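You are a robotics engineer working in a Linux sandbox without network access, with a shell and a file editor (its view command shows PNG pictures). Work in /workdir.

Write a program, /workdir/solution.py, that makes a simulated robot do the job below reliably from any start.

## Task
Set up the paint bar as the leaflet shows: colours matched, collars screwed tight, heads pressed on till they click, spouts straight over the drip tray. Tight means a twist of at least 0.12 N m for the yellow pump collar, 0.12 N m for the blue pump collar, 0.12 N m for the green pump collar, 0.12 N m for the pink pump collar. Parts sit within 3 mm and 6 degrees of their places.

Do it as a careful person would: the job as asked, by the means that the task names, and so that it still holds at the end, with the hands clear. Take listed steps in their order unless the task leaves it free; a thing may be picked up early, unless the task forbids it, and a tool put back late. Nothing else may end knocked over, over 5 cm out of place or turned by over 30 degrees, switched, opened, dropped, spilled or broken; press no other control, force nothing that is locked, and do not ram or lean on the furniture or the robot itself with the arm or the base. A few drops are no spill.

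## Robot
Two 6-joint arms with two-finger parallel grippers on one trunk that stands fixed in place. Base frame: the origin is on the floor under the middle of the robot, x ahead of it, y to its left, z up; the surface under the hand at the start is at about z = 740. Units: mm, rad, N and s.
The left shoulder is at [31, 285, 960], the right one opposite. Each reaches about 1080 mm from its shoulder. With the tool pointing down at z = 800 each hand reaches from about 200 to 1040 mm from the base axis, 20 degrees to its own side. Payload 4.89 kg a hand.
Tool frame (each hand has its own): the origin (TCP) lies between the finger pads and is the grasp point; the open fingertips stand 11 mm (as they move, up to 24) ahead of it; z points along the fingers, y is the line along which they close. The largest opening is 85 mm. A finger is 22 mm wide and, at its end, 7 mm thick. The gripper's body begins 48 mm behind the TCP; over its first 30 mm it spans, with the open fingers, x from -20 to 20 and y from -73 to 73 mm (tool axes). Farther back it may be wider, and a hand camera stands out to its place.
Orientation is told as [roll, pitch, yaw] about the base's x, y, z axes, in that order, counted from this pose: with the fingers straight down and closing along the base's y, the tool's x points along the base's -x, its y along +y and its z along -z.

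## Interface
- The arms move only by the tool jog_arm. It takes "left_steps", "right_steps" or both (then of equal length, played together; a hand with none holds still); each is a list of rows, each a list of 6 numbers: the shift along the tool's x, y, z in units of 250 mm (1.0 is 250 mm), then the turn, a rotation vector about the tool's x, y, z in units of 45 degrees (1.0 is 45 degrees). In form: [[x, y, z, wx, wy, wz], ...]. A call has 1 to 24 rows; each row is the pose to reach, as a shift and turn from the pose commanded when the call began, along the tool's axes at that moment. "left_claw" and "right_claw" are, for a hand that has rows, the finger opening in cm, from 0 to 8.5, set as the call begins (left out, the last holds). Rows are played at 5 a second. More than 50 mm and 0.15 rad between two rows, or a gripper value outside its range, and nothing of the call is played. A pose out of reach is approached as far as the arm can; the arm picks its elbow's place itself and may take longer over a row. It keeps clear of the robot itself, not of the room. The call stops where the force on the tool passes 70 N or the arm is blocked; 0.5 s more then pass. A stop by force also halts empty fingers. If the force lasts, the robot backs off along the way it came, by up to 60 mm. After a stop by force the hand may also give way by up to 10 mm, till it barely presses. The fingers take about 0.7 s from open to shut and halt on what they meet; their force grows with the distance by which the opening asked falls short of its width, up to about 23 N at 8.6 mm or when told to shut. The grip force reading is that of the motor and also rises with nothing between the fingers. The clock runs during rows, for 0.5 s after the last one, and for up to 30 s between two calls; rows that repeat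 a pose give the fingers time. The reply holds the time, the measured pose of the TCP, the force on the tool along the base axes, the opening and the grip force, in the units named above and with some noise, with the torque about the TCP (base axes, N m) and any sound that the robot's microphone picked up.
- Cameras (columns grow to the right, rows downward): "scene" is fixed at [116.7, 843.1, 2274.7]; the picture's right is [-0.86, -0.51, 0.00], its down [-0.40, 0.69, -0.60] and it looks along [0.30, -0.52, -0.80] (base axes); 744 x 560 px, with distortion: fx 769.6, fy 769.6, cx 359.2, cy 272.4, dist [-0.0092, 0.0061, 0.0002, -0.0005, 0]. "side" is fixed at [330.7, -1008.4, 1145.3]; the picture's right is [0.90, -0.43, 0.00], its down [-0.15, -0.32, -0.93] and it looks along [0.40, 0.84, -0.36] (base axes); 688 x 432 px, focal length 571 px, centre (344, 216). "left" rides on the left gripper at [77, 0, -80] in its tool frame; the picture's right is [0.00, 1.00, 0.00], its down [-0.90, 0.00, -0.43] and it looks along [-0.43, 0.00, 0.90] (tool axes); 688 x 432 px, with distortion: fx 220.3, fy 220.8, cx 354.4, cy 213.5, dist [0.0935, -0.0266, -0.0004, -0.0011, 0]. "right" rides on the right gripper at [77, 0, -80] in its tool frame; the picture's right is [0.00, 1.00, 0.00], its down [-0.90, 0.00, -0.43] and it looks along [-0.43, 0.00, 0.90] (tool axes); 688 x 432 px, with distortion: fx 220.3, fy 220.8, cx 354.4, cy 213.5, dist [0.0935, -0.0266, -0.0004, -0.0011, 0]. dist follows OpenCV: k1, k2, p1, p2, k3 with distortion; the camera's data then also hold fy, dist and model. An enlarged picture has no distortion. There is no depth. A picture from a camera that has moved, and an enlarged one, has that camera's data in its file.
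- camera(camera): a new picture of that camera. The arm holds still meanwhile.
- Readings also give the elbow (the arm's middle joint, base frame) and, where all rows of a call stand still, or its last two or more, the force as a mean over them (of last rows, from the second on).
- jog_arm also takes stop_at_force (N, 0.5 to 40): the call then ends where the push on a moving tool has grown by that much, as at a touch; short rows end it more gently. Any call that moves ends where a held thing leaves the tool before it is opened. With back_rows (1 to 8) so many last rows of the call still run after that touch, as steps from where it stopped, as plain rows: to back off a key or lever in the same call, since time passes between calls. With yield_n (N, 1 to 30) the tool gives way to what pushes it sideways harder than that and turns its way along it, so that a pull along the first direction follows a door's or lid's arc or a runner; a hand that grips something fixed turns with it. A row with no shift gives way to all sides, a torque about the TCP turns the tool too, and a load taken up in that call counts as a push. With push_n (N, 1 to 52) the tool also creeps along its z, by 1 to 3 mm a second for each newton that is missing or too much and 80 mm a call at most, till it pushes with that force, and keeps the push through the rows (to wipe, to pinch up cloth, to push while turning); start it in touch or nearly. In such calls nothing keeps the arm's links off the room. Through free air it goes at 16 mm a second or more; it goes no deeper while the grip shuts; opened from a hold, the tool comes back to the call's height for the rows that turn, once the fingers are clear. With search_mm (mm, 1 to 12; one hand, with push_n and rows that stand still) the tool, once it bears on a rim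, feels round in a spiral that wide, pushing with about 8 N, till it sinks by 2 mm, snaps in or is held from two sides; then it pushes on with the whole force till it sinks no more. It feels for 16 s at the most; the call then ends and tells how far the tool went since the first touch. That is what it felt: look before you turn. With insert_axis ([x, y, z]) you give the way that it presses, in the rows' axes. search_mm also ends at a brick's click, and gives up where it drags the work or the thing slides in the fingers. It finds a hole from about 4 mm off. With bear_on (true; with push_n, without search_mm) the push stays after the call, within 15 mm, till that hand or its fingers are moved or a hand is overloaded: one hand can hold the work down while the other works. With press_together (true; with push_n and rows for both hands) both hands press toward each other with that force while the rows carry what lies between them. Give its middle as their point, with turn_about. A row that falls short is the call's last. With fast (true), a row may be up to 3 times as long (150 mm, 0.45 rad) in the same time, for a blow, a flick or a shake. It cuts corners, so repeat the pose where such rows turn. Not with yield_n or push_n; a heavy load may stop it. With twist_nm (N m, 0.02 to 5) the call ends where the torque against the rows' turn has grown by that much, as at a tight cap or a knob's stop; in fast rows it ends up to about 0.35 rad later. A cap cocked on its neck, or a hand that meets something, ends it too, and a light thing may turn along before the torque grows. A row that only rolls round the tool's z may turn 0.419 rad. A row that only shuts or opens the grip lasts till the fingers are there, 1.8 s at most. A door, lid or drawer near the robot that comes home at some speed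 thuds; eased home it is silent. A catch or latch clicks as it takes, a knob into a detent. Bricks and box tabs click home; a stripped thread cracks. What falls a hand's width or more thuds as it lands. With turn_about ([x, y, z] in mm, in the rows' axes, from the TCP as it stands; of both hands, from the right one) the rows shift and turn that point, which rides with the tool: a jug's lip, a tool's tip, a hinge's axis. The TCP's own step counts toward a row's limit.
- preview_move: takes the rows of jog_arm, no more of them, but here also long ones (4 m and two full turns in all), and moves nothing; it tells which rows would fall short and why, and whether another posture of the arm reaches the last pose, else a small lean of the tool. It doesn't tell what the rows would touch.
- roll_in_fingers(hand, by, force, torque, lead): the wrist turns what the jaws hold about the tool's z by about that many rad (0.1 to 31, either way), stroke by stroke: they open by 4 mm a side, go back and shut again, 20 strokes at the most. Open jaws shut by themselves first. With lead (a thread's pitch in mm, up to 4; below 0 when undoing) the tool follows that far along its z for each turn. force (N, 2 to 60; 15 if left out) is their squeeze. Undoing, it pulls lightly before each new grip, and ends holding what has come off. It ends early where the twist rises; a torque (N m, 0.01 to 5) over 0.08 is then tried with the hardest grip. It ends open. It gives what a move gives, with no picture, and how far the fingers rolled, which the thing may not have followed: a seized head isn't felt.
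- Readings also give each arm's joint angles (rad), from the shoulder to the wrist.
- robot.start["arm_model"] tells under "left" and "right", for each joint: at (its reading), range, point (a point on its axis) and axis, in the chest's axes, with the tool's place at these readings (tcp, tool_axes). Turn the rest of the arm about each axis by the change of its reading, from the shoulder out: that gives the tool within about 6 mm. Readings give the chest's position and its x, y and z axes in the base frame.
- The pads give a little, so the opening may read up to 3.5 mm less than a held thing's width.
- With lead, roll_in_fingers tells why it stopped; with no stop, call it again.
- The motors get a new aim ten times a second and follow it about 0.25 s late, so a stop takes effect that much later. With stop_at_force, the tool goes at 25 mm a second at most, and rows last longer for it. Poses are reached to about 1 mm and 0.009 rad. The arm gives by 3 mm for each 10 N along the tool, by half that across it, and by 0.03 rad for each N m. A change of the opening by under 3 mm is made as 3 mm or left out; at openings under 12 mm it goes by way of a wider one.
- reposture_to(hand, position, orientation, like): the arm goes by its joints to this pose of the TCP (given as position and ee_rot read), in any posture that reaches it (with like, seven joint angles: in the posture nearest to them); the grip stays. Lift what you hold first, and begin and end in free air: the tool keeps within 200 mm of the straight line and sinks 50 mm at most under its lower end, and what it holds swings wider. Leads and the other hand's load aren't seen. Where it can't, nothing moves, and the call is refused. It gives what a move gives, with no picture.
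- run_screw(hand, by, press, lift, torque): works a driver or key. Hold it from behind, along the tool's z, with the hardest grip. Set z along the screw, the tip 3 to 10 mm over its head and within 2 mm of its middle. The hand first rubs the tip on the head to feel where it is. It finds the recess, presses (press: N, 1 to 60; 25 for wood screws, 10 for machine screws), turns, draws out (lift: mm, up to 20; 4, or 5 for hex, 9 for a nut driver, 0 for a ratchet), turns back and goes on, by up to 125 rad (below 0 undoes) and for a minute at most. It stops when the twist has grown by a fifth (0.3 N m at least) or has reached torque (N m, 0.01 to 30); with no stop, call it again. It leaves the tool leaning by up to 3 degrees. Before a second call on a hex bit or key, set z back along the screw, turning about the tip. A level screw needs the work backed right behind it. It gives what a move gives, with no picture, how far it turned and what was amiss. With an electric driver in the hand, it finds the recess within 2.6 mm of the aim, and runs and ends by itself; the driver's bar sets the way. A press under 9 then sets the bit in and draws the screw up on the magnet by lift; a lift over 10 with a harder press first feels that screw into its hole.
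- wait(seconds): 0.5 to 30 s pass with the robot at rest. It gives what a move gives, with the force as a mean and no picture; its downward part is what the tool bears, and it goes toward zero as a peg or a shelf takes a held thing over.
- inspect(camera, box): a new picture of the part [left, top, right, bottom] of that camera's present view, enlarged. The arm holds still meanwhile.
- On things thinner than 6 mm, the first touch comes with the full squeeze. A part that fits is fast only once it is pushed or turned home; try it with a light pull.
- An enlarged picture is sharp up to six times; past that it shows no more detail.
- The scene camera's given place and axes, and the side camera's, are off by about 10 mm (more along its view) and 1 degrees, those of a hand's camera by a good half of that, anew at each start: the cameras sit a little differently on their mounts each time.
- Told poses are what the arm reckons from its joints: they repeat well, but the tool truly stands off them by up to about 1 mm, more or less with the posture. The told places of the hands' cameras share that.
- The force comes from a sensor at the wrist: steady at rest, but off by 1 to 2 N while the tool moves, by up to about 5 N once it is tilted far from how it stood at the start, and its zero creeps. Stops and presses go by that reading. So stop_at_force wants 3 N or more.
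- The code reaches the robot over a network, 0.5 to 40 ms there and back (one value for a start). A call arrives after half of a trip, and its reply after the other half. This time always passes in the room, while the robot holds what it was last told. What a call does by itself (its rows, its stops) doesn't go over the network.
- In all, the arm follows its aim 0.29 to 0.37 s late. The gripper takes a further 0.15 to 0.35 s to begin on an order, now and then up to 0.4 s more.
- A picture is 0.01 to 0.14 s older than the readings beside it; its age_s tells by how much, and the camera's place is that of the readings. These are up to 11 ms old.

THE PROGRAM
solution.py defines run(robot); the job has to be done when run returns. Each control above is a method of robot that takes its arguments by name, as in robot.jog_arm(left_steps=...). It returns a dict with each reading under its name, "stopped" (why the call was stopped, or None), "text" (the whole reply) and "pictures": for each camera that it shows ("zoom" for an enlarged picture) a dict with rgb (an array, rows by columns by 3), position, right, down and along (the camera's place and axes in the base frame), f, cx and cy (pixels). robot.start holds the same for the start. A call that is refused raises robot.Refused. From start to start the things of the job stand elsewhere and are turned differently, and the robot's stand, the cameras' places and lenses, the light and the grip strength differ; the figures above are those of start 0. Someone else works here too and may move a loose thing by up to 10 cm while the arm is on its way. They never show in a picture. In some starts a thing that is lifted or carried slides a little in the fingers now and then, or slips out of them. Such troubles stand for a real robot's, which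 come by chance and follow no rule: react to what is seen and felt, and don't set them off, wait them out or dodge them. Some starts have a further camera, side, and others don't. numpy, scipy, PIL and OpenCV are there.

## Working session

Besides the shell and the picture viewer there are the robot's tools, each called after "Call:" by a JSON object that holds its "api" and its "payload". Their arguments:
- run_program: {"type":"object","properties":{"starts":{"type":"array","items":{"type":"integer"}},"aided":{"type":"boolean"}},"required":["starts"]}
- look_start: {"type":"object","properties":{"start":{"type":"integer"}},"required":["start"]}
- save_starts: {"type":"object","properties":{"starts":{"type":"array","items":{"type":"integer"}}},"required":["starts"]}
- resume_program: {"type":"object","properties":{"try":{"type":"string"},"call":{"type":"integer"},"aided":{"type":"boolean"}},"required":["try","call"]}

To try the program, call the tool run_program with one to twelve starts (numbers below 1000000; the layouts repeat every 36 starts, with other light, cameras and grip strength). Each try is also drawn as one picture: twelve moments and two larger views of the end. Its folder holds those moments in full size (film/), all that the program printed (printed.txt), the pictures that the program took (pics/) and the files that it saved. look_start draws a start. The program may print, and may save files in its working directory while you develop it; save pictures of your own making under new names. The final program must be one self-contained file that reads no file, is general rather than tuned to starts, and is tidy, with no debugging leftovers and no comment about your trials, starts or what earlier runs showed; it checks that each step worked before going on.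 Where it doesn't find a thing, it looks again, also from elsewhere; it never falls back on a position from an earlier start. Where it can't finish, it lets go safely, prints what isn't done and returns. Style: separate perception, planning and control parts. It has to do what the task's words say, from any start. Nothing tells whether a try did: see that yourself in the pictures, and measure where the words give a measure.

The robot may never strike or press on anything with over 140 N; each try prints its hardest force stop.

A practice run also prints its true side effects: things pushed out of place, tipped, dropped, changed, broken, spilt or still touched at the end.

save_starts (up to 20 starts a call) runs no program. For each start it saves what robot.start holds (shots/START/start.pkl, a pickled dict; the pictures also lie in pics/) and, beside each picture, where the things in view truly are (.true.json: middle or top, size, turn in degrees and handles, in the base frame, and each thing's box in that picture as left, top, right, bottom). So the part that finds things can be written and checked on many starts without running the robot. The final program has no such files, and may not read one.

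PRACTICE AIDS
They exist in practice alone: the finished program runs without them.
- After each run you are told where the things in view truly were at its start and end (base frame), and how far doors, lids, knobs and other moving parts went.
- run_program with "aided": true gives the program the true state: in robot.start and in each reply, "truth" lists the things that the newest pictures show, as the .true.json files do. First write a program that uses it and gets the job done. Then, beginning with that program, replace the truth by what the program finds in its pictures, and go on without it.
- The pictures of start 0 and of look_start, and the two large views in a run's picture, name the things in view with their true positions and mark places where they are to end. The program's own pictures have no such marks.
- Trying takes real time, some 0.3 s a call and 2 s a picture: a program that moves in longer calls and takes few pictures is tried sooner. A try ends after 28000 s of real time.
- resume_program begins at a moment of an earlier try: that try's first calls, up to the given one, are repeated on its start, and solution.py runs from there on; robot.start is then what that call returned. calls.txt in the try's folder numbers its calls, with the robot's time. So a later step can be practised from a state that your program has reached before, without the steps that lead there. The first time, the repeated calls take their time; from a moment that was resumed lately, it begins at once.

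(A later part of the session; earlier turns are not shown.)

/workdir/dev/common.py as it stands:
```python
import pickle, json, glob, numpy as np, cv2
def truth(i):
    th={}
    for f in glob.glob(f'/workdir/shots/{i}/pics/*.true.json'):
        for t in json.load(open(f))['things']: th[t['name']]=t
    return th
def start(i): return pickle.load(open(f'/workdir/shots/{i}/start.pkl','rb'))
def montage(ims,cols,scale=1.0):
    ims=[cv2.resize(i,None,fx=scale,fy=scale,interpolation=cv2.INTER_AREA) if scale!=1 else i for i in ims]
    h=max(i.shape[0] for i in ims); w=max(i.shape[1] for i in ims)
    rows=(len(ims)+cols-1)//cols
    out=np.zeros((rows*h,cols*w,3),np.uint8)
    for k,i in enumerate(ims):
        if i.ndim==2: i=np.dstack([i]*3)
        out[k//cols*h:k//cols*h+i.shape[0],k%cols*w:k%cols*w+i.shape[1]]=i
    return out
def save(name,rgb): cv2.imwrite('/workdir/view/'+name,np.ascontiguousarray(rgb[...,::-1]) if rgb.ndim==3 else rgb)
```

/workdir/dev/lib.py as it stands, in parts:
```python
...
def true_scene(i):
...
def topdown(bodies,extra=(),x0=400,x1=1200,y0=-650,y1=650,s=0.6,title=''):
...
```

```bash
cd /workdir; cat src/30_planning.py | sed -n 1,330p
```

```text
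# ======================================================================================
# Planning: reach, clearance, grasps and paths
# ======================================================================================

class Arm:
    """Kinematics of one arm in its elbow-up posture, with the sizes of the robot's own model."""

    ROLL_LIMIT = 2.9
    LINK_RADIUS = 66.0
    MOTOR_RADIUS = 81.0
    TRUNK_RADIUS = 250.0
    OVERLAP = 270.0

    def __init__(self, name, start):
        model = start["arm_model"][name]
        chest = np.array(start["chest position"], float)
        points, tcp = np.array(model["point"]) + chest, np.array(model["tcp"]) + chest
        across = np.array(model["axis"][1])
        in_plane = points - np.outer(points @ across, across)
        self.name, self.side, self.base = name, 1 if name == "left" else -1, points[0]
        self.upper, self.fore = norm(in_plane[3] - in_plane[1]), norm(in_plane[4] - in_plane[3])
        self.wrist = norm(np.cross(tcp - points[5], model["axis"][6]))
        self.length = abs((tcp - points[5]) @ model["axis"][6])
        self.offset = (points[5] - self.base) @ across

    def axes(self, position, pointing):
        """Wrist centre, the normal of the arm's plane, and the tool's -x and y at zero roll."""
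        centre = position - self.length * pointing
        out = centre[..., :2] - self.base[:2]
        azimuth = np.arctan2(out[..., 1], out[..., 0]) - np.arcsin(
            np.clip(self.offset / np.maximum(norm(out, axis=-1), 1), -1, 1))
        across = np.stack([-np.sin(azimuth), np.cos(azimuth), 0 * azimuth], -1)
        forward = unit(np.cross(pointing, across))
        return centre, across, forward, np.cross(forward, pointing)

    def roll(self, tools):
        _, _, forward, sideways = self.axes(tools[..., :3, 3], tools[..., :3, 2])
        x = -tools[..., :3, 0]
        return np.arctan2((x * sideways).sum(-1), (x * forward).sum(-1))

    def tool(self, position, pointing, roll):
        """The tool pose with this TCP, z axis and last joint angle."""
        _, _, forward, sideways = self.axes(position, pointing)
        x = -np.cos(roll)[..., None] * forward - np.sin(roll)[..., None] * sideways
        tools = frame(position)
        tools[..., :3, :3] = np.stack([x, np.cross(pointing, x), pointing], -1)
        return tools

    def spare(self, tools):
        """Reach left over at these tool poses; below zero they cannot be reached."""
        pointing = tools[..., :3, 2]
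        centre, across, forward, _ = self.axes(tools[..., :3, 3], pointing)
        span = centre - self.wrist * forward - self.offset * across - self.base
        spare = np.min([self.upper + self.fore - 6 - norm(span, axis=-1),
                        (span * np.cross(across, UP)).sum(-1) - 200,
                        norm(centre[..., :2], axis=-1) - self.TRUNK_RADIUS,
                        norm(centre[..., :2] - self.base[:2] * (1, -1), axis=-1) - self.TRUNK_RADIUS], 0)
        toward_forearm = self.side * (pointing * across).sum(-1)
        fits = (np.abs(self.roll(tools)) < self.ROLL_LIMIT) & (toward_forearm > -0.9) & (toward_forearm < 0.82)
        fits &= np.minimum(self.side * centre[..., 1], self.side * tools[..., 1, 3]) > -self.OVERLAP
        return np.where(fits, spare, -100.0)

    def links(self, tools):
        """Centres of balls that cover the wrist and the forearm."""
        pointing = tools[..., :3, 2]
        centre, across, forward, _ = self.axes(tools[..., :3, 3], pointing)
        first = centre - self.wrist * forward
        motor = first - self.offset * across
        span = motor - self.base
        distance = norm(span, axis=-1, keepdims=True)
        ahead = (self.upper ** 2 - self.fore ** 2 + distance ** 2) / (2 * distance)
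        elbow = self.base + span / distance * ahead + unit(np.cross(span, across)) * np.sqrt(
            np.maximum(self.upper ** 2 - ahead ** 2, 0))
        balls = [centre + 55 * pointing, centre, (centre + first) / 2, first, (first + motor) / 2]
        return np.stack(balls + [motor + (elbow - motor) * t for t in np.linspace(0, 0.8, 6)], -2)

    def headroom(self, tools):
        """How high the wrist's motors are over the table."""
        return self.links(tools)[..., 2].min(-1) - self.MOTOR_RADIUS - TABLE

    def between(self, first, last, step=45.0, turn_step=0.135):
        """Tool poses from first (left out) to last: a straight line, with an even wrist roll."""
        rolls = self.roll(np.array([first, last]))
        count = int(max(norm(last[:3, 3] - first[:3, 3]) / step, abs(rolls[1] - rolls[0]) / turn_step))
        while True:
            t = np.r_[0, np.arange(count + 1) + 0.5, count + 1][:, None] / (count + 1)
            tools = self.tool(first[:3, 3] * (1 - t) + last[:3, 3] * t,
                              unit(first[:3, 2] * (1 - t) + last[:3, 2] * t),
                              rolls[0] * (1 - t[:, 0]) + rolls[1] * t[:, 0])
            steps = Rotation.from_matrix((inv(tools[:-1]) @ tools[1:])[:, :3, :3]).magnitude()
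            if steps.max() < turn_step or count > 200:
                return tools[1:]
            count += 1 + count // 8

    def within_reach(self, tool, spare=15.0):
        """This tool pose, drawn toward the shoulder as far as needed."""
        inward = unit(np.r_[self.base[:2] - tool[:2, 3], 0])
        options = frame(np.arange(0, 400, 10)[:, None] * inward) @ tool
        return options[np.argmax(self.spare(options) > spare)]


def tool_at(position, yaw=0.0, tilt=0.0):
    """Tool pose with the fingers down, leaned forward by tilt and then turned by yaw (degrees)."""
    return frame(position) @ turn("z", yaw) @ turn("y", -tilt) @ DOWNWARD


def clearance(arm, tools, gap, bodies, load=None, cap=10.0):
    """At each tool pose, the room between arm and bodies, and between arm and table.

    A load is a set of points in the tool frame; it counts as part of the arm."""
    skin = gripper(round(gap)).skin
    points = carry(tools, skin if load is None else np.r_[skin, load])
    balls, radius = arm.links(tools), arm.LINK_RADIUS
    return (np.minimum(distances(points, bodies, cap), distances(balls, bodies, cap + radius) - radius),
            np.minimum(points[..., 2].min(-1) - TABLE, arm.headroom(tools)))


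def crowding(arm, tools, gap, bodies):
    """Cost of taking the gripper through these poses; infinite where it would not get through."""
    if arm.spare(tools).min() < 0:
        return np.inf
    room, height = (values.min() for values in clearance(arm, tools, gap, bodies))
    return np.inf if min(room, height) < 0.8 else max(8 - room, 0) ** 2 / 8 + max(2.5 - height, 0)


def plan_route(arm, start, goal, gap, bodies, load=None):
    """Rows of tool poses from start to goal that pass well over the things on the table."""
    ends = np.array([start, goal])
    rooms, heights = clearance(arm, ends, gap, bodies, load, 22)
    slack = min(arm.spare(ends).min() - 1, 0)
    if min(arm.spare(goal), rooms[1], heights[1]) < -4:
        raise Trouble(f"the {arm.name} hand cannot stand where it is wanted")

    def leeway(values):
        return np.minimum(values, 0.65 * np.minimum(values, 60)) - 1

    def passable(stops):
        legs = list(zip(stops[:-1], stops[1:]))
        tools = np.concatenate([arm.between(first, last, 22, 0.135) for first, last in legs])
        if arm.spare(tools).min() < slack:
            return False
        away = norm(tools[:, None, :3, 3] - ends[:, :3, 3], axis=-1)
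        aside = norm(tools[:, None, :2, 3] - ends[:, :2, 3], axis=-1)
        room, height = clearance(arm, tools, gap, bodies, load, 22)
        return ((room >= np.minimum((leeway(rooms) + 0.12 * away).min(1), 20)).all()
                and (height >= np.minimum((leeway(heights) + 0.5 * aside).min(1), 110)).all())

    def options():
        yield []
        lowest = ends[:, 2, 3] - heights
        for height in (125, 165, 210, 280):
            raised = [arm.within_reach(shift(z=max(low + height - end[2, 3], 0)) @ end, 3)
                      for end, low in zip(ends, lowest)]
            yield raised[1:]
            yield raised[:1]
            yield raised
        chance = np.random.default_rng(0)
        for _ in range(150):
            stops = []
            for end in ends:
                position = end[:3, 3] + chance.uniform((-200, -120, 20), (40, 120, 280))
                pointing = unit(end[:3, 2] - UP * chance.uniform(0, 2))
                stops.append(arm.within_reach(arm.tool(position, pointing, arm.roll(end)), 3))
            yield stops

    for stops in options():
        stops = [start] + [stop for stop in stops if norm(stop - ends, axis=(1, 2)).min() > 5] + [goal]
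        if passable(stops):
            return np.concatenate([arm.between(first, last) for first, last in zip(stops[:-1], stops[1:])])
    raise Trouble(f"no free way for the {arm.name} hand")


# The tool's pose in the thing's frame, the width between the pads, the opening on the way in,
# how much worse than the best grasp it is, and whether the thing can be fitted with it.
Grasp = namedtuple("Grasp", "tool width opening cost fitting")


def pinches(point, yaws, leans, back, width, cost=0.0, fitting=True, axes=EYE, margins=(20, 9)):
    """Grasps round a point, with the TCP this far short of it, from many directions."""
    return [Grasp(frame(point) @ turn("z", yaw) @ axes @ turn("y", -lean) @ DOWNWARD @ shift(z=-back),
                  width, width + margin, cost + 2.0 * rank, fitting)
            for yaw, lean, (rank, margin) in product(yaws, leans, enumerate(margins))]


def both_ways(*angles):
    return sorted({sign * angle for angle in angles for sign in (1, -1)})


def end_to_end(rolls, height, depth, cost, offsets=(0,)):
    """Grasps of a head between its back and its nozzle, which lies this deep between the pads."""
    return [Grasp(shift(23, 0, height) @ turn("x", roll) @ turn("z", yaw) @ DOWNWARD
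                  @ shift(offset, 0, depth - tip_ahead(71)), 71, 82, cost, False)
            for roll, yaw, offset in product(rolls, (90, 270), offsets)]


@lru_cache(maxsize=None)
def grasps_of(kind):
    round_about, sideways = range(0, 360, 15), (turn("x", 90), turn("x", -90))
    if kind == "bottle":
        faces, leans = (0, 90, 180, 270), both_ways(0, 12, 24, 36, 48, 60)
        return (pinches((0, 0, 66), faces, leans, 8, 46)
                + pinches((0, 0, 52), faces, both_ways(48, 60, 90, 120), 10, 46, 2)
                + pinches((0, 0, 68), faces, leans, 24, 46, 4, False)
                + pinches((0, 0, 97.5), round_about, both_ways(44, 52), 18, 24, 8, False, margins=(18,)))
    if kind == "pump":
        leans = both_ways(0, 15, 25, 35, 45, 55, 65, 75, 90, 105, 120, 135)
        return (pinches((0, 0, 0), round_about, leans, 14, 33, margins=(17, 8))
                + pinches((0, 0, 22), round_about, leans, 17, 9, 3, False, margins=(14,))
                + [grasp for z in (-36, -66) for grasp in
                   pinches((0, 0, z), round_about, leans[:7] + leans[-7:], 18, 5.6, 3 - z / 40, False, margins=(14,))]
                + [grasp for axes in sideways for grasp in
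                   pinches((0, 0, 0), round_about, (0,), 32.5, 20, 4, False, axes, (12,))])
    if kind == "head":
        return ([grasp for lean, skew in product(both_ways(0, 15, 30, 45, 60), (0, -22, 22)) for grasp in
                 pinches((0, 0, 10 + abs(lean) / 7), (skew, 180 + skew), (lean,), 16.5, 24, abs(skew) / 15,
                         margins=(18, 9))]
                + [grasp for lean in both_ways(120, 135, 155, 180) for grasp in
                   pinches((0, 0, abs(lean) / 7 - 15), (0, 180), (lean,), 16.5, 24, 1, False, margins=(18, 9))]
                + [grasp for roll, yaw in product(range(0, 360, 15), (0, 180)) for grasp in
                   pinches((36, 0, 14.4), (0,), both_ways(0, 30, 45), 18, 7, 6, False,
                           turn("x", roll) @ turn("z", yaw), (12,))]
                + [grasp for axes, yaw in product(sideways, (0, 180)) for grasp in
                   pinches((26, 0, 14.6), (0,), both_ways(0, 9), 20.5, 7, 6, False, axes @ turn("z", yaw), (12,))]
                + [grasp for roll, yaw, x in product(range(0, 360, 30), (0, 180), (26, 42)) for grasp in
                   pinches((x, 0, 14.4), (0,), both_ways(0, 15), 22.3, 7, 10, False,
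                           turn("x", roll) @ turn("z", yaw), (8,))]
                + [grasp for axes, (back, cost) in product(sideways, ((17, 3), (29, 12))) for grasp in
                   pinches((0, 0, 10.25), range(0, 360, 10), (0,), back, 20.5, cost, False, axes, (14,))]
                + [grasp for lean in both_ways(135, 150, 165, 180) for grasp in
                   pinches((0, 0, abs(lean) / 7 - 22), both_ways(60, 90, 120), (lean,), 18, 24, 8, False,
                           margins=(10,))]
                + end_to_end(both_ways(0, 12, 22, 32), 12, 5.5, 5)
                + end_to_end(both_ways(12, 22, 32, 42), 14, 3.5, 12, (-6, 0, 6))
                + end_to_end(both_ways(125, 135, 145), 8, 3.5, 2))
    if kind == "holder":
        return [grasp for y, lean in product((0, -30, 30), both_ways(0, 15, 30)) for grasp in
                pinches((0, y, 76), (90, 270), (lean,), 6, 48, abs(y) / 20 + abs(lean) / 10)]
    return [grasp for x, y, lean in product((-21.5, 21.5), (0, -25, 25), both_ways(0, 15, 30)) for grasp in
            pinches((x, y, 20 + abs(lean) / 7), (90, 270), (lean,), 13, 2.5, abs(y) / 12, margins=(22, 13))]


def pinch_at(tips, points):
    """The grasp that the pads get on these points with their tips at this pose, if they bear squarely."""
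    x, y, z = carry(inv(tips), points).T
    inset = np.minimum(11 - np.abs(x), -z)
    firm = (inset > 2.4) & (z > -30)
    low, high = (y[firm].min(), y[firm].max()) if firm.any() else (0, 0)
    width = high - low
    if not 5 < width < 73 or np.ptp(y[inset > -2]) > width + 1.5:
        return None
    on_pad, first, second = np.c_[x, z], firm & (y < low + 1), firm & (y > high - 1)
    if norm(on_pad[first][:, None] - on_pad[second], axis=-1).min() > 2 + 0.15 * width:
        return None
    bearing = min(inset[first].max(), inset[second].max(), 7)
    lever = norm(on_pad[first | second].mean(0) - on_pad.mean(0))
    tool = tips @ shift(0, (low + high) / 2, -tip_ahead(width))
    return Grasp(tool, width, width + 7, 18 - bearing + lever / 10, False)


@lru_cache(maxsize=None)
def odd_grasps_of(kind, count=60000):
    """Pinches from all directions, for a thing that lies where the usual grasps have no room."""
    shape, chance = SHAPES[kind], np.random.default_rng(0)
    points = np.concatenate([shape.skin] + [piece.corners[::3] for piece in shape.solids])
    closing = unit(chance.choice(shape.planes.reshape(-1, 4)[:, :3], count) + chance.normal(0, 0.08, (count, 3)))
    pointing = unit(np.cross(closing, chance.normal(size=(count, 3))))
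    tips = frame(chance.choice(shape.skin, count))
    tips[:, :3, :3] = np.stack([np.cross(closing, pointing), closing, pointing], -1)
    tips = tips @ frame(chance.uniform((-8, 0, 2.5), (8, 0, 14), (count, 3)))
    return sorted(filter(None, (pinch_at(pose, points) for pose in tips)), key=lambda grasp: grasp.cost)


SPOUT_PINCHES = pinches((38, 0, 14.3), (0, 180), both_ways(0, 15, 30, 45), 18, 7, margins=(36, 20))
STANDOFF, STEEPEST, HIGHEST_DROP = 60.0, 62.0, 7.0
BACKING = shift(z=-np.array([0, 12, 25, 40, STANDOFF]))

# Who carries, with which grasp, along which shifts away from the pick-up, and to which pose.
Transfer = namedtuple("Transfer", "arm grasp exit goal cost")
# Poses that a thing may end at, the straight way down to them, and the bodies that it may touch.
Target = namedtuple("Target", "poses rise partners fitting")


def plan_pick(arm, body, grasp, others):
    """Cost of this grasp, and the shifts that take the thing out into the open."""
    tool = body.pose @ grasp.tool
    cost = crowding(arm, tool @ BACKING, grasp.opening, others)
    if cost < np.inf:
        cost = max(cost, crowding(arm, tool[None], grasp.width, others))
    if cost == np.inf or distances(carry(tool @ BACKING, gripper(round(grasp.opening)).skin), [body], 2).min() < 0.8:
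        return np.inf, None
    skin = carry(body.pose, body.shape.skin)
    touch = min(distances(skin[None], others, 2)[0] - 1, 0)
    back, axis = -tool[:3, 2], body.pose[:3, 2]
    inward = unit(np.r_[arm.base[:2] - tool[:2, 3], 0])
    level = [way for way in (back * (1, 1, 0), axis * (1, 1, 0), -axis * (1, 1, 0)) if norm(way) > 0.3]
    ways = [UP * 45, UP * 100, unit(UP + inward) * 60, back * 70, unit(back + UP) * 70, axis * 100]
    ways += [unit(way) * length + UP * 8 for length in (70, 130) for way in level]
    for rank, way in enumerate(ways):
        steps = UP * 4 + np.linspace(0, 1, 2 + int(norm(way) // 12))[:, None] * way
        above = steps[-1] + UP * np.arange(0, 100, 15)[:, None]
        if way[2] > 0 and distances(skin + steps[:, None], others, 2).min() > touch \
                and distances(skin + above[:, None], others, 6).min() > 5:
            crowded = crowding(arm, frame(steps) @ tool, grasp.width, others)
            if crowded < np.inf:
                return max(cost, crowded) + 0.3 * rank, frame(steps)
    return np.inf, None


def roomy(body, grasps, arms, others):
    """Those of the grasps that are within reach and at which the open fingers have room."""
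    tools = body.pose @ np.array([grasp.tool for grasp in grasps])
    openings = np.array([round(grasp.opening) for grasp in grasps])
    fine = (tools[:, 2, 2] < -0.3) & np.any([arm.spare(tools) > 0 for arm in arms], 0)
    for opening in set(openings[fine]):
        for batch in batches(np.flatnonzero(fine & (openings == opening)), 200):
            points = carry(tools[batch], gripper(opening).skin)
            fine[batch] = np.minimum(distances(points, others + [body], 2), points[..., 2].min(1) - TABLE) >= 0.8
    return [grasp for grasp, kept in zip(grasps, fine) if kept]


def workable(body, arms, scenery, enough=8):
    """Grasps with which body may be taken out from where it lies; odd ones if too few others do it."""
    others = [other for other in scenery if other.name != body.name]

    def first(grasps, count):
        return list(islice((grasp for grasp in grasps
                            if any(plan_pick(arm, body, grasp, others)[0] < np.inf for arm in arms)), count))
```

```bash
cd /workdir; cat src/30_planning.py | sed -n 330,600p; sed -n 322,360p src/50_job.py; cat dev/pl2.py
```

```text
    usual = roomy(body, grasps_of(body.kind), arms, others)
    found = first(usual, enough)
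    if len(found) == enough:
        return usual
    return found + (first(roomy(body, odd_grasps_of(body.kind), arms, others)[:400], 40) if body.colour else [])


def release_gap(grasp):
    return min(grasp.opening, grasp.width + (12 if grasp.width > 15 else 8))


def plan_transfer(body, target, arms, scenery, active=None, grasps=None):
    """The best way to carry body to the target with one grasp, or None."""
    others = [other for other in scenery if other.name != body.name]
    grasps = [grasp for grasp in grasps or grasps_of(body.kind) if (grasp.fitting or not target.fitting)
              and body.pose[2, :3] @ grasp.tool[:3, 2] < (-0.3 if grasps else -0.45)]
    if not grasps or not len(target.poses):
        return None
    holds = np.array([grasp.tool for grasp in grasps])
    picks, places = body.pose @ holds, target.poses[None] @ holds[:, None]
    leans = [angle_between(tools[..., :3, 2], -UP) for tools in (picks, places)]
    base = (np.array([grasp.cost for grasp in grasps]) + (leans[0] / 40) ** 2)[:, None]
    if target.fitting:
        base = base + np.where(leans[1] > STEEPEST, np.inf, leans[1] / 12) + 0.7 * (1 + places[..., 0, 0])
    else:
        tilts = angle_between(target.poses[:, :3, 2], UP)
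        base = base + np.where(leans[1] > 80, np.inf, (leans[1] / 40) ** 2) + (tilts - tilts.min()) / 10
    for tried in body.tried_grasps:
        base = base + 5 * (norm((picks - tried) * (40, 40, 40, 1), axis=(1, 2)) < 25)[:, None]
    queue = []
    for arm in arms:
        spare = np.minimum(np.minimum(arm.spare(picks), arm.spare(picks @ BACKING[-1]))[:, None],
                           np.minimum(arm.spare(places), arm.spare(shift(z=target.rise) @ places)))
        rolls = arm.roll(picks)[:, None], arm.roll(places)
        costs = base + np.where(spare < (5 if target.fitting else 0), np.inf, np.maximum(25 - spare, 0) / 6)
        costs += 0.15 * np.abs(rolls[0] - rolls[1]) + 3 * np.maximum(np.maximum(*map(np.abs, rolls)) - 2.6, 0)
        costs += 1.5 * (arm is not active)
        queue += [(row.min(), i, arm, row) for i, row in enumerate(costs) if row.min() < np.inf]
    best = Transfer(None, None, None, None, np.inf)
    for least, i, arm, row in sorted(queue, key=lambda entry: entry[0]):
        if least >= best.cost:
            break
        gap = release_gap(grasps[i])
        drops = np.maximum(TABLE + 1.5 - carry(places[i], gripper(round(gap)).skin)[..., 2].min(1), 0)
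        row = np.where(drops > HIGHEST_DROP, np.inf, row + drops / 2)
        pick_cost, way_out = plan_pick(arm, body, grasps[i], others) if row.min() < best.cost else (np.inf, None)
        for k in np.argsort(row)[:12]:
            if pick_cost + row[k] >= best.cost:
                break
            place = shift(z=drops[k]) @ places[i, k]
            leaving = np.r_[shift(z=np.linspace(0, target.rise, 4)) @ place, place @ BACKING[1:]]
            cost = pick_cost + row[k] + 0.5 * crowding(arm, leaving, gap, others)
            if cost < best.cost:
                best = Transfer(arm, grasps[i], way_out, target.poses[k], cost)
    return best if best.arm else None


def in_the_way(body, target, scenery):
    """The bodies that lie where this one has to go."""
    skin = carry(shift(z=np.linspace(0, target.rise, 4)) @ target.poses[0], body.shape.skin)
    return [other for other in scenery if other.name != body.name and other not in target.partners
            and distances(skin, [other], 2).min() < 1]


def beside(body, others):
    """Those of the others that lie so near to body that the fingers may not fit between."""
    skin = carry(body.pose, body.shape.skin)[None]
    return [other for other in others if other is not body and distances(skin, [other], 30)[0] < 25]


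def grounded(kind, poses):
    """These poses, raised or lowered till the thing's lowest point is at zero."""
    return shift(z=-carry(poses, SHAPES[kind].skin)[..., 2].min(-1)) @ poses


# How a thing is laid down, in stages from the way it should lie to the way that is farthest from it.
# A stage has groups of poses; let go in any pose of a group, the thing comes to rest in the first.
RESTS = {
    "tray": [[EYE[None]]],
    "pump": [[grounded("pump", turn("y", 90) @ SYMMETRIES["pump"])]],
    "bottle": [[EYE[None]], [np.array(FALLEN["bottle"])]],
    "head": [[grounded("head", turn("x", [0, 25, -25, 30, -30, 35, -35]))],
             [np.r_[[stance], grounded("head", turn("x", side * np.array([90, 100])))]
              for stance, side in zip(FALLEN["head"], (1, -1))],
             [FALLEN["head"][2][None]]],
}


def free_spots(body, scenery):
    """Places on the table with room for body and hand, best first: near the stand, far from the edge."""
    stand = next(other for other in scenery if other.kind == "stand")
    spots = block(np.arange(400, stand.pose[0, 3] + 30, 20), np.arange(-460, 461, 20), (TABLE + 10,))
    room = distances(spots[:, None], scenery, 200) - (150 if body.kind == "tray" else 60)
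    worth = np.minimum(room, 50) - 0.12 * np.abs(spots[:, 1] - stand.pose[1, 3])
    worth -= 0.05 * np.abs(spots[:, 0] - 620) + 0.25 * np.maximum(520 - spots[:, 0], 0)
    chosen = []
    for spot in spots[np.argsort(-worth)][room[np.argsort(-worth)] > 0] - UP * 10:
        if all(norm(spot - other) > 110 for other in chosen):
            chosen.append(spot)
    return chosen[:4]


def rests_at(body, spot, stage):
    """The groups of this stage, at twelve headings each, with the body's middle on the spot."""
    return np.concatenate([frame(spot) @ turn("z", np.arange(0, 360, 30))[:, None]
                           @ frame(-carry(rests[0], body.shape.box).mean(0) * (1, 1, 0)) @ rests
                           for rests in stage])


def plan_laying(arm, body, grasp, held, scenery):
    """A pose on the table at which the hand can put down what it holds.

    Where the hand has no room to bring it to a rest, the body is let go at a slant or just above."""
    others, gap = [other for other in scenery if other.name != body.name], release_gap(grasp)
    for spot in free_spots(body, scenery):
        rests = np.concatenate([rests_at(body, spot, stage).reshape(-1, 4, 4) for stage in RESTS[body.kind]])
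        pointing = (rests @ inv(held))[:, :3, 2]
        leans = angle_between(pointing, -UP)
        slants = np.maximum(leans - np.array([[70], [60], [44], [20]]), 0)
        easing = frame(spot, unit(np.cross(pointing, -UP)) * np.radians(slants)[..., None]) @ frame(-spot)
        tools = shift(z=TABLE) @ grounded(body.kind, (easing @ rests).reshape(-1, 4, 4)) @ inv(held)
        drops = np.maximum(1.5 - clearance(arm, tools, gap, [])[1], 0)
        tools = shift(z=drops) @ tools
        costs = (leans + 2 * angle_between(rests[:, :3, 2], UP) + 5 * slants).ravel()
        order = np.argsort(costs + 8 * drops + 3 * np.abs(arm.roll(tools)))
        for tool in tools[order][arm.spare(tools[order]) > 0][:150]:
            if crowding(arm, np.r_[shift(z=[0, 50]) @ tool, tool @ BACKING], gap, others) < 3:
                return tool @ held
    raise Trouble(f"there is no place to put the {body.name} down")


def plan_via(body, grasps, stops, target, arms, scenery, active):
    """A transfer to one of these rests, from which body can go on to the target if one is given."""
    others = [other for other in scenery if other.name != body.name]
    rated = []
    for rests in stops:
        if distances(carry(rests[:1], body.shape.skin), others, 30)[0] > 20:
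            onward = target and plan_transfer(body.at(rests[0]), target, arms, scenery)
            rated += [(onward.cost if onward else 0.0, rests)] * bool(onward or not target)
    for margin in (4, np.inf) if rated else ():
        poses = np.concatenate([rests for cost, rests in rated if cost < min(entry[0] for entry in rated) + margin])
        if plan := plan_transfer(body, Target(poses, 40, (), False), arms, scenery, active, grasps):
            return plan
    return None


def plan_relay(body, target, arms, scenery, active=None):
    """A transfer to a free spot from which body can go on to the target, if one is given.

    A fallen body that cannot be righted at once is laid so that it can be next."""
    spots, grasps = free_spots(body, scenery), workable(body, arms, scenery)
    fallen = round(angle_between(body.pose[:3, 2], UP) / 90)
    for stage in RESTS[body.kind][:fallen + 1] if spots and grasps else ():
        stops = [rests_at(body, spot, stage) for spot in spots]
        for rests in stops:
            if plan := plan_via(body, grasps, rests, target, arms, scenery, active):
                return plan
        target = Target(np.reshape(stops[:2], (-1, 4, 4)), 40, (), False)
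    return None


def plan_slide(holder, goal, arms, scenery):
    """A transfer that slides the holder over the table to the goal, or None."""
    others = [other for other in scenery if other.name != holder.name]
    way = twist_of(inv(holder.pose) @ goal)
    shares = np.linspace(0, 1, 3 + int(max(norm(way[:3]) / 10, norm(way[3:]) / 0.08)))[:, None]
    poses = holder.pose @ frame(way[:3] * shares, way[3:] * shares)
    room = distances(carry(poses, holder.shape.skin), others, 8)
    if room.min() < min(room[0], room[-1] + 20) - 1:
        return None
    best = Transfer(None, None, None, None, np.inf)
    for arm, grasp in product(arms, grasps_of(holder.kind)):
        tools = np.r_[poses[0] @ grasp.tool @ BACKING[::-1], poses @ grasp.tool, goal @ grasp.tool @ BACKING]
        if grasp.cost < best.cost and np.abs(np.diff(arm.roll(tools))).max() < 1:
            cost = grasp.cost + crowding(arm, tools, grasp.opening, others)
            if cost < best.cost:
                best = Transfer(arm, grasp, shift(z=3) @ poses @ inv(holder.pose), goal, cost)
    return best if best.arm else None


def plan_freeing(part, holder, arms, scenery):
    """A slide of the holder after which a part that lies on it or by it can be taken, or None."""
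    others = [other for other in scenery if other.name not in (part.name, holder.name)]
    gap = distances(carry(part.pose, part.shape.skin)[None], [holder], 150)[0]
    riding = gap < 3 and distances(part.pose[None, :3, 3] * (1, 1, 0) + UP * (TABLE + 4), [holder], 1)[0] < 0
    moves = product((0, -70, -140), both_ways(0, 70), both_ways(0, 45, 90)) if gap < 150 else ()
    best = (0, None)
    for x, y, angle in sorted(moves, key=lambda move: norm(move * np.array([1, 1, 1.3])))[1:]:
        goal = shift(x, y) @ holder.pose @ turn("z", angle)
        after = part.at(goal @ inv(holder.pose) @ part.pose) if riding else part
        if slide := plan_slide(holder, goal, arms, others + [part] * (not riding)):
            ease = sum(grasp.cost < 8 or 0.1 for grasp in workable(after, arms, others + [holder.at(goal)]))
            best = best_of([best, (ease, slide)])
            if ease >= 8:
                break
    return best[1]


# Tool poses for one clockwise stroke round an upright axis, and how far apart they are.
Stroke = namedtuple("Stroke", "arm grip start span")


def plan_stroke(pump, arms, scenery, active=None):
    """The hand, grip and wrist sweep with which to turn an upright pump's collar."""
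    others = [other for other in scenery if other.colour != pump.colour]
    angles, best = np.arange(0, 720, 5), (np.inf, None)
    for arm, lean in product(arms, both_ways(0, 10, 20, 30)):
        grip = turn("y", -lean) @ DOWNWARD @ shift(z=-16 - abs(lean) / 6)
        tools = frame(pump.pose[:3, 3]) @ turn("z", angles) @ grip
        spare = np.min([arm.spare(shift(z=z) @ tools) for z in (-8, 10)], 0)
        fine = (spare > 6) & (arm.spare(shift(z=25) @ tools @ shift(z=-20)) > -5 * abs(lean))
        if fine.any():
            fine[fine] = clearance(arm, shift(z=-7) @ tools[fine], 44, others)[0] > 3
        edges = np.flatnonzero(np.diff(np.r_[0, fine, 0])).reshape(-1, 2)
        for first, last in edges:
            span = min(angles[last - 1] - angles[first], 190 if lean else 340)
            cost = abs(lean) / 5 + 900 / max(span, 1) + 1.5 * (arm is not active)
            cost += max(20 - spare[first:last].min(), 0) / 10
            if span >= 40 and cost < best[0]:
                best = (cost, Stroke(arm, grip, angles[last - 1], span))
    return best[1]


def plan_press(head, arms, scenery, active=None):
    """An arm, and a tool pose at which its shut fingertips touch the middle of the head's top."""
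    others = [other for other in scenery if other.colour != head.colour]
    options = []
    for arm, yaw, lean in product(arms, range(0, 360, 30), (0, 15, 30, 45)):
        tip = shift(-11 * np.sign(lean), 0, -tip_ahead(0))
        tool = tool_at(carry(head.pose, UP * HEAD_HEIGHT)[0], yaw, lean) @ tip
        cost = crowding(arm, shift(z=np.array([-10, 0, 25])) @ tool, 0, others)
        options.append((cost + lean / 10 + abs(arm.roll(tool)) / 3 + 1.5 * (arm is not active), arm, tool))
    cost, arm, tool = min(options, key=lambda entry: entry[0])
    if cost == np.inf:
        raise Trouble(f"no hand can press on the {head.name}")
    return arm, tool


def overhead(arm, body):
    """Tool poses from which the hand's camera sees both ends of a long body alike, best first."""
    yaw = np.degrees(np.arctan2(body.pose[1, 0], body.pose[0, 0]))
    tools = [arm.within_reach(tool_at((*body.pose[:2, 3], TABLE + 200), yaw + half) @ shift(-25))
             for half in (0, 180)]
    return sorted(tools, key=lambda tool: abs(arm.roll(tool)))


def parking(arm):
    """Where a hand waits while the other works; it sees its half of the table from there."""
    return tool_at((470, arm.side * 490, TABLE + 350), 0, 10)


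def survey_poses(arm, stand):
    """Tool poses that show the stand from several sides, and this arm's half of the table."""
    x, y, s = stand.pose[0, 3], stand.pose[1, 3], arm.side
    return [arm.within_reach(tool_at((ahead, aside, TABLE + height), yaw, tilt))
            for ahead, aside, height, yaw, tilt in (
                (x - 60, s * 430, 250, 0, 16), (x + 130, s * 470, 260, -s * 120, -8),
                (x + 10, y + s * 60, 280, -s * 90, 0), (x - 110, y + s * 40, 300, 0, 0),
                (x + 70, y + s * 230, 270, s * 70, 0))]


def poses_round(arm, point, distance=240):
    """Tool poses from which the hand's camera looks at a point from different sides."""
    return [arm.within_reach(tool_at(point, yaw, tilt) @ shift(-30, 0, -distance))
            for yaw, tilt in ((0, 15), (-arm.side * 80, 15), (arm.side * 80, 15), (0, 40), (-arm.side * 140, 10))]
            holding = self.load and self.hand.holds(self.load.grasp)
            try:
                if holding and (self.load.body is self.scene.holder or self.is_in(body)):
                    return self.let_go()
                if holding or step == self.withdraw:
                    return step()
            except Trouble as trouble:
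                print(trouble)

    # ---- putting parts in their places -------------------------------------------------

    def target(self, part):
        scene, height = self.scene, THREAD_START - COLLAR_SEAT if part.kind == "pump" else 0
        rise = FITTINGS[part.kind].overview - height
        return Target(shift(z=height) @ scene.places(part), rise, (scene.stand, scene.base_of(part)), True)

    def height_of(self, part):
        """How far the held part is above its place."""
        return (self.hand.tool @ self.load.held)[2, 3] - self.scene.nearest_place(part)[2, 3]

    def is_in(self, part):
        """Whether the held part has gone so far into what takes it that it is to stay."""
        offset = (self.hand.tool @ self.load.held - self.scene.nearest_place(part))[:3, 3]
        return norm(offset[:2]) < 12 and (offset[2] <= FITTINGS[part.kind].entered
                                          or part.kind == "head" and self.hand.clicked)

    def gauge(self, tray):
        """Rests the held tray on the stand's front lip, which levels it and tells how low it hangs."""
        scene, hand, held = self.scene, self.hand, self.load.held
        on_lip = frame(UP * FITTINGS["tray"].meeting - 10 * scene.stand.pose[:3, 0]) @ scene.nearest_place(tray)
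        hand.go(shift(z=18) @ on_lip @ inv(held))
        if not hand.lower(26, 4.5, 2.5):
            raise Trouble("the tray is not felt on the stand")
        sag = (hand.tool @ held - on_lip)[2, 3]
        self.load = self.load._replace(held=inv(hand.tool) @ shift(z=-sag) @ hand.tool @ held)
        hand.go(shift(z=8) @ scene.nearest_place(tray) @ shift(z=FITTINGS["tray"].meeting) @ inv(self.load.held))

    def shuffle(self, tray):
        """Slides the held tray about in its recess under a light push, till both ends are down."""
# kinematic run of the whole job on true layouts
exec(open('/workdir/dev/lib.py').read())
class FH:
    def __init__(s,arm): s.arm=arm; s.name=arm.name; s.aim=s.tool=parking(arm); s.gap=85
    def play(s,tools,gap=None,**k): s.aim=s.tool=tools[-1]; s.gap=s.gap if gap is None else gap; return True
    def go(s,tool,*a,**k):
        if s.arm.spare(tool)<-6: OUT.append('REACH')
        s.aim=s.tool=tool; return True
    def grip(s,g): s.gap=g
    def sweep(s,*a,**k): return True
def desc(p,b):
    pk=b.pose@p.grasp.tool; pl=p.goal@p.grasp.tool
    return f"{b.name} {p.arm.name[0]} w{p.grasp.width:.0f}/{p.grasp.opening:.0f} {angle_between(pk[:3,2],-UP):.0f}>{angle_between(pl[:3,2],-UP):.0f} c{p.cost:.0f}"
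class Dry(Job):
    def __init__(s,i,edit=None):
        s.arms=arms_of(i); s.hands=[FH(a) for a in s.arms]; s.scene=sc=Scene(); s.hand=s.load=None; s.missing=set(); s.fastened=set(); s.straightened=set()
        s.effort=dict.fromkeys(sc.parts+[sc.holder],0.); B=true_scene(i); sc.pockets={c:3-k for k,c in enumerate(COLOURS)}; s.holder_home=None
        for b in [sc.stand,sc.room,sc.leaflet,sc.holder]+sc.parts:
            if b.name in B: sc.put(b,B[b.name].pose)
            else: OUT.append('no '+b.name); s.missing.add(b)
    def survey(s): pass
    def inspect(s): pass
    def look_for(s,b):
        if b.pose is None: raise Lost('lost '+b.name)
        s.missing.discard(b)
    def take(s,b,p):
        s.use(p.arm); s.travel(b.pose@p.grasp.tool@BACKING[-1],p.grasp.opening); s.hand.go(b.pose@p.grasp.tool); s.hand.gap=p.grasp.width
        if p.grasp.opening in (43,27) and p.cost>8: OUT.append('spout '+desc(p,b))
        s.load=Load(b,p.grasp,inv(p.grasp.tool))
    def check_grip(s): pass
    def check_seat(s,b): pass
    def check_load(s,p): pass
    def recover(s,b): s.load=None
    def lay_down(s,pose):
        s.travel(s.hand.arm.within_reach(shift(z=50)@pose@inv(s.load.held),0)); s.hand.go(pose@inv(s.load.held)); b=s.load.body; s.let_go()
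        if b.kind=='head':
            yaw=np.degrees(np.arctan2(pose[1,0],pose[0,0])); base=shift(*pose[:2,3],TABLE)@turn('z',yaw)
            side=FALLEN['head'][int(pose[2,1]<0)]; yaw-=np.degrees(np.arctan2(side[1,0],side[0,0]))
            b.pose=base if pose[2,2]>.7 else shift(*pose[:2,3],TABLE)@turn('z',yaw)@side if pose[2,2]>-.7 else pose; OUT[-1]+=' t%.0f'%angle_between(pose[:3,2],UP)
    def slide_holder(s,p):
        h=s.scene.holder; P0=h.pose; OUT.append('slide '+desc(p,h)+str(twist_of(p.goal)[[0,1,5]]-twist_of(P0)[[0,1,5]])); s.pick(h,p); s.hand.go(shift(z=-3)@s.hand.aim); s.let_go()
        for b in s.scene.parts:
            if distances(b.pose[None,:3,3]*(1,1,0)+UP*(TABLE+4),[h.at(P0)],1)[0]<0: b.pose=h.pose@inv(P0)@b.pose
    def relay(s,b,p,l=()): OUT.append('relay '+'BRUSH '*bool(l)+desc(p,b)); Job.relay(s,b,p,l)
    def seat(s,b,p):
        if p.cost>11: OUT.append(desc(p,b))
        s.pick(b,p); s.travel(shift(z=s.target(b).rise)@p.goal@p.grasp.tool); s.hand.go(p.goal@p.grasp.tool); s.let_go(); s.scene.note_seating(b)
        if b.kind=='head': s.fastened.add(b); plan_press(b,s.arms,s.scene.known)
    def screw(s,b):
        st=plan_stroke(b,s.arms,s.scene.known,s.active)
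        if not st: raise Lost('NOSTROKE')
        if st.span<300: OUT.append(f'stroke {b.colour} {st.span}/{angle_between(st.grip[:3,2],-UP):.0f}')
        h=s.use(st.arm); g=turn('z',st.start)@st.grip
        s.travel(h.arm.within_reach(frame(b.pose[:3,3])@g@shift(z=-45),1),48); b.pose=s.scene.nearest_place(b); h.go(frame(b.pose[:3,3])@g); h.gap=43; s.back_off(); s.fastened.add(b)
_pr=print
def print(*a): OUT.append('!'+str(a[0]))
if __name__=='__main__':
  for i in map(int,sys.argv[1:]) if sys.argv[1:] else range(36):
    OUT=[]; t0=time.time(); j=Dry(i); j.run(); j.return_holder(); j.park()
    _pr(i,f'{time.time()-t0:.0f}s','; '.join(OUT),*['UNDONE '+p.name for p in j.scene.parts if not j.done(p)],flush=True)
```

```bash
cd /workdir; cp -r src /tmp/src_034pre; timeout 550 python dev/pl2.py 5 14 31
```

```text
5 27s relay pink pump r w33/50 2>0 c0; relay blue pump r w33/50 17>15 c0; relay green pump r w34/41 18>5 c19; !no free way for the right hand; relay green pump r w33/50 2>0 c0
14 25s relay blue pump l w20/32 30>0 c6; relay pink pump r w20/32 15>0 c9; relay green pump r w6/13 33>22 c31
31 10s stroke green 175/10; stroke yellow 175/10; stroke blue 135/20; relay pink pump r w33/50 17>15 c0; relay pink head r w25/32 23>23 c16 t0
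```

```bash
cd /workdir; sed -n 1,200p dev/lib.py
```

```text
import os; os.environ["OMP_NUM_THREADS"]="1"; os.environ["OPENBLAS_NUM_THREADS"]="1"
import sys,time; sys.path.insert(0,'/workdir/dev')
from common import *
for _f in sorted(glob.glob('/workdir/src/[0-9]*.py')): exec(compile(open(_f).read(),_f,'exec'))
np.set_printoptions(precision=2,suppress=True,linewidth=170)
PAL=np.array([(0,0,0),(0,0,0),(110,110,110),(255,255,255),(200,150,90),(90,40,20),(255,230,0),(30,80,255),(0,180,0),(255,110,180)],np.uint8)
def true_body(t):
    n=t['name']; c=np.array(t['centre'],float); yaw=t['yaw']; col=next((k for k in COLOURS if k in n),None)
    if 'holder' in n: return Body('holder',None,shift(c[0],c[1],TABLE)@turn('z',yaw+90))
    if 'stand' in n: return Body('stand',None,shift(c[0],c[1],TABLE)@turn('z',yaw+90))
    if 'tray' in n: return Body('tray',None,shift(c[0],c[1],c[2]-10)@turn('z',yaw+90))
    if 'bottle' in n: return Body('bottle',col,shift(*c)@turn('z',yaw)@turn('x',t['tilt'])@shift(z=-49.3))
    if 'collar' in n: return Body('pump',col,shift(*c)@turn('z',yaw)@turn('x',t['tilt'])@shift(z=25))
    if 'head' in n: return Body('head',col,shift(*c)@turn('z',yaw-90)@shift(-23.5,0,-10.2))
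    if 'leaf' in n or 'card' in n: return Body('leaflet',None,shift(c[0],c[1],TABLE)@turn('z',yaw+90))
def true_bodies(things):
    return {b.name:b for b in map(true_body,things) if b}
def load_views(path):
    L=pickle.load(open(path,'rb')); cams={}; V=[]; th={}
    for l in L:
        if l['hand'] not in cams: cams[l['hand']]=Camera(l['pic'])
        v=View(cams[l['hand']],l['pic'],l['tool'],l.get('gap',85)); v.hand=l['hand']; V.append(v)
        th.update({t['name']:t for t in l.get('truth') or []})
    return V,cams,th
def overlay(view,bodies,scenery=None,scale=1):
    im=cv2.resize(view.rgb,None,fx=scale,fy=scale,interpolation=cv2.INTER_CUBIC)
    for b in bodies:
        line=trace(view,b,[o for o in (scenery or bodies) if o.name!=b.name],True)
        if not len(line.points): continue
        off,w=find_edges(view,line,2.5); off[w==0]=np.nan
        for p,o,d in zip(line.pixels,off,line.depths):
            c=(0,0,255) if np.isnan(o) else (0,255,0) if abs(o)<max(1,.9*view.f/d) else (255,0,0)
            x,y=((p+.5)*scale-.5).round().astype(int); im[y:y+1+(scale>1),x:x+1+(scale>1)]=c
    return im
def true_scene(i):
    th=truth(i); B=true_bodies(th.values())
    if 'stand' not in B: B['stand']=Body('stand',None,shift(859,-40,TABLE))
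    S=B['stand'].pose
    if 'holder' not in B: B['holder']=Body('holder',None,shift(949,-306,TABLE) if i==4 else S@shift(90,-335))
    if 'leaflet' not in B: B['leaflet']=Body('leaflet',None,S@shift(315,-25,0))
    B['room']=Body('room',None,S)
    if i==14: B['green pump'].pose=B['green pump'].pose@shift(z=-50)@turn('x',180)
    return B
def level_pump(b):
    z=b.pose[:3,2]; y=unit(np.cross(UP,z)) if abs(z[2])<.999 else b.pose[:3,1]
    P=b.pose.copy(); P[:3,:3]=np.c_[np.cross(y,z),y,z]; b.pose=P
class Log:
    def __init__(s,run):
        s.L=pickle.load(open(f'/workdir/runs/{run}/log.pkl','rb')); s.cams={}
        for l in s.L:
            l['pic']['rgb']=cv2.imdecode(l['pic']['rgb'],1)
            if l['hand'] not in s.cams: s.cams[l['hand']]=Camera(l['pic'])
        s.final={l['hand']:l['correction'] for l in s.L}
    def view(s,i,final=True):
        l=s.L[i]; c=s.cams[l['hand']]; c.correction=s.final[l['hand']] if final else l['correction']
        return View(c,l['pic'],l['tool'],l['gap'])
    def scene(s,i):
        sc=Scene()
        for b in [sc.stand,sc.room,sc.leaflet,sc.holder]+sc.parts: b.pose=s.L[i]['poses'].get(b.name)
        sc.pockets={c:3-k for k,c in enumerate(COLOURS)}
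        sc.by={b.name:b for b in [sc.stand,sc.room,sc.leaflet,sc.holder]+sc.parts}
        return sc
    def truth(s,i): return true_bodies(s.L[i]['truth'])
def arms_of(i): s=start(i%36); return [Arm(h,s) for h in('left','right')]
def by_call(G,n): return [i for i,l in enumerate(G.L) if l['n']==n][0]
def show(G,n,names=None,est=False):
    i=by_call(G,n); v=G.view(i); T={b.name:b for b in G.scene(i).known} if est else G.truth(i)
    im=overlay(v,[b for k,b in T.items() if k!='room' and (names is None or k in names)],[b for k,b in T.items() if k!='room'])
    cv2.putText(im,str(n),(30,30),0,.7,(255,0,0),2); return im
COLS={'yellow':(200,180,0),'blue':(30,80,255),'green':(0,150,0),'pink':(255,80,160),None:(90,60,30)}
def topdown(bodies,extra=(),x0=400,x1=1200,y0=-650,y1=650,s=0.6,title=''):
    im=np.full((int((x1-x0)*s),int((y1-y0)*s),3),255,np.uint8)
    px=lambda P:np.c_[(y1-P[:,1])*s,(x1-P[:,0])*s].round().astype(np.int32)
    for b in bodies:
        if b.kind=='room': continue
        for p in b.shape.solids: cv2.polylines(im,[cv2.convexHull(px(carry(b.pose,p.corners)))],True,COLS[b.colour],1)
    for pose,shape in extra:
        for p in shape.solids: cv2.polylines(im,[cv2.convexHull(px(carry(pose,p.corners)))],True,(255,0,0),1)
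    cv2.putText(im,str(title),(10,25),0,.7,(0,0,0),2)
    return im
```

```bash
cd /workdir; sed -i "s#glob.glob('/workdir/src/\[0-9\]\*.py')#glob.glob(os.environ.get('SRC','/workdir/src')+'/[0-9]*.py')#" dev/lib.py; SRC=/tmp/src_031 timeout 280 python dev/pl2.py 5 14 31
cat > /tmp/t1.py <<'E'
exec(open('/workdir/dev/lib.py').read())
ims=[]
for i in (5,14,31):
    B=true_scene(i); ims.append(topdown(B.values(),title=i))
save('td.png',montage(ims,2))
E
python /tmp/t1.py
```

```text
5 85s relay pink pump r w33/50 2>0 c0; relay blue pump r w33/50 17>15 c0; relay pink head r w71/82 12>12 c6 t0; relay green pump r w33/50 15>0 c3
14 138s relay blue pump l w20/32 30>0 c6; relay pink pump r w20/32 15>0 c9; slide holder r w48/68 0>0 c0[ 0.    0.   -0.79]; relay green pump r w6/20 47>15 c10; slide holder r w48/68 0>0 c0[0.   0.   0.79]
31 15s stroke green 175/10; stroke yellow 175/10; stroke blue 135/20; relay pink pump r w33/50 17>15 c0; slide holder r w48/68 0>0 c0[-70.   0.   0.]; slide holder r w48/68 0>0 c0[70.  0.  0.]
```

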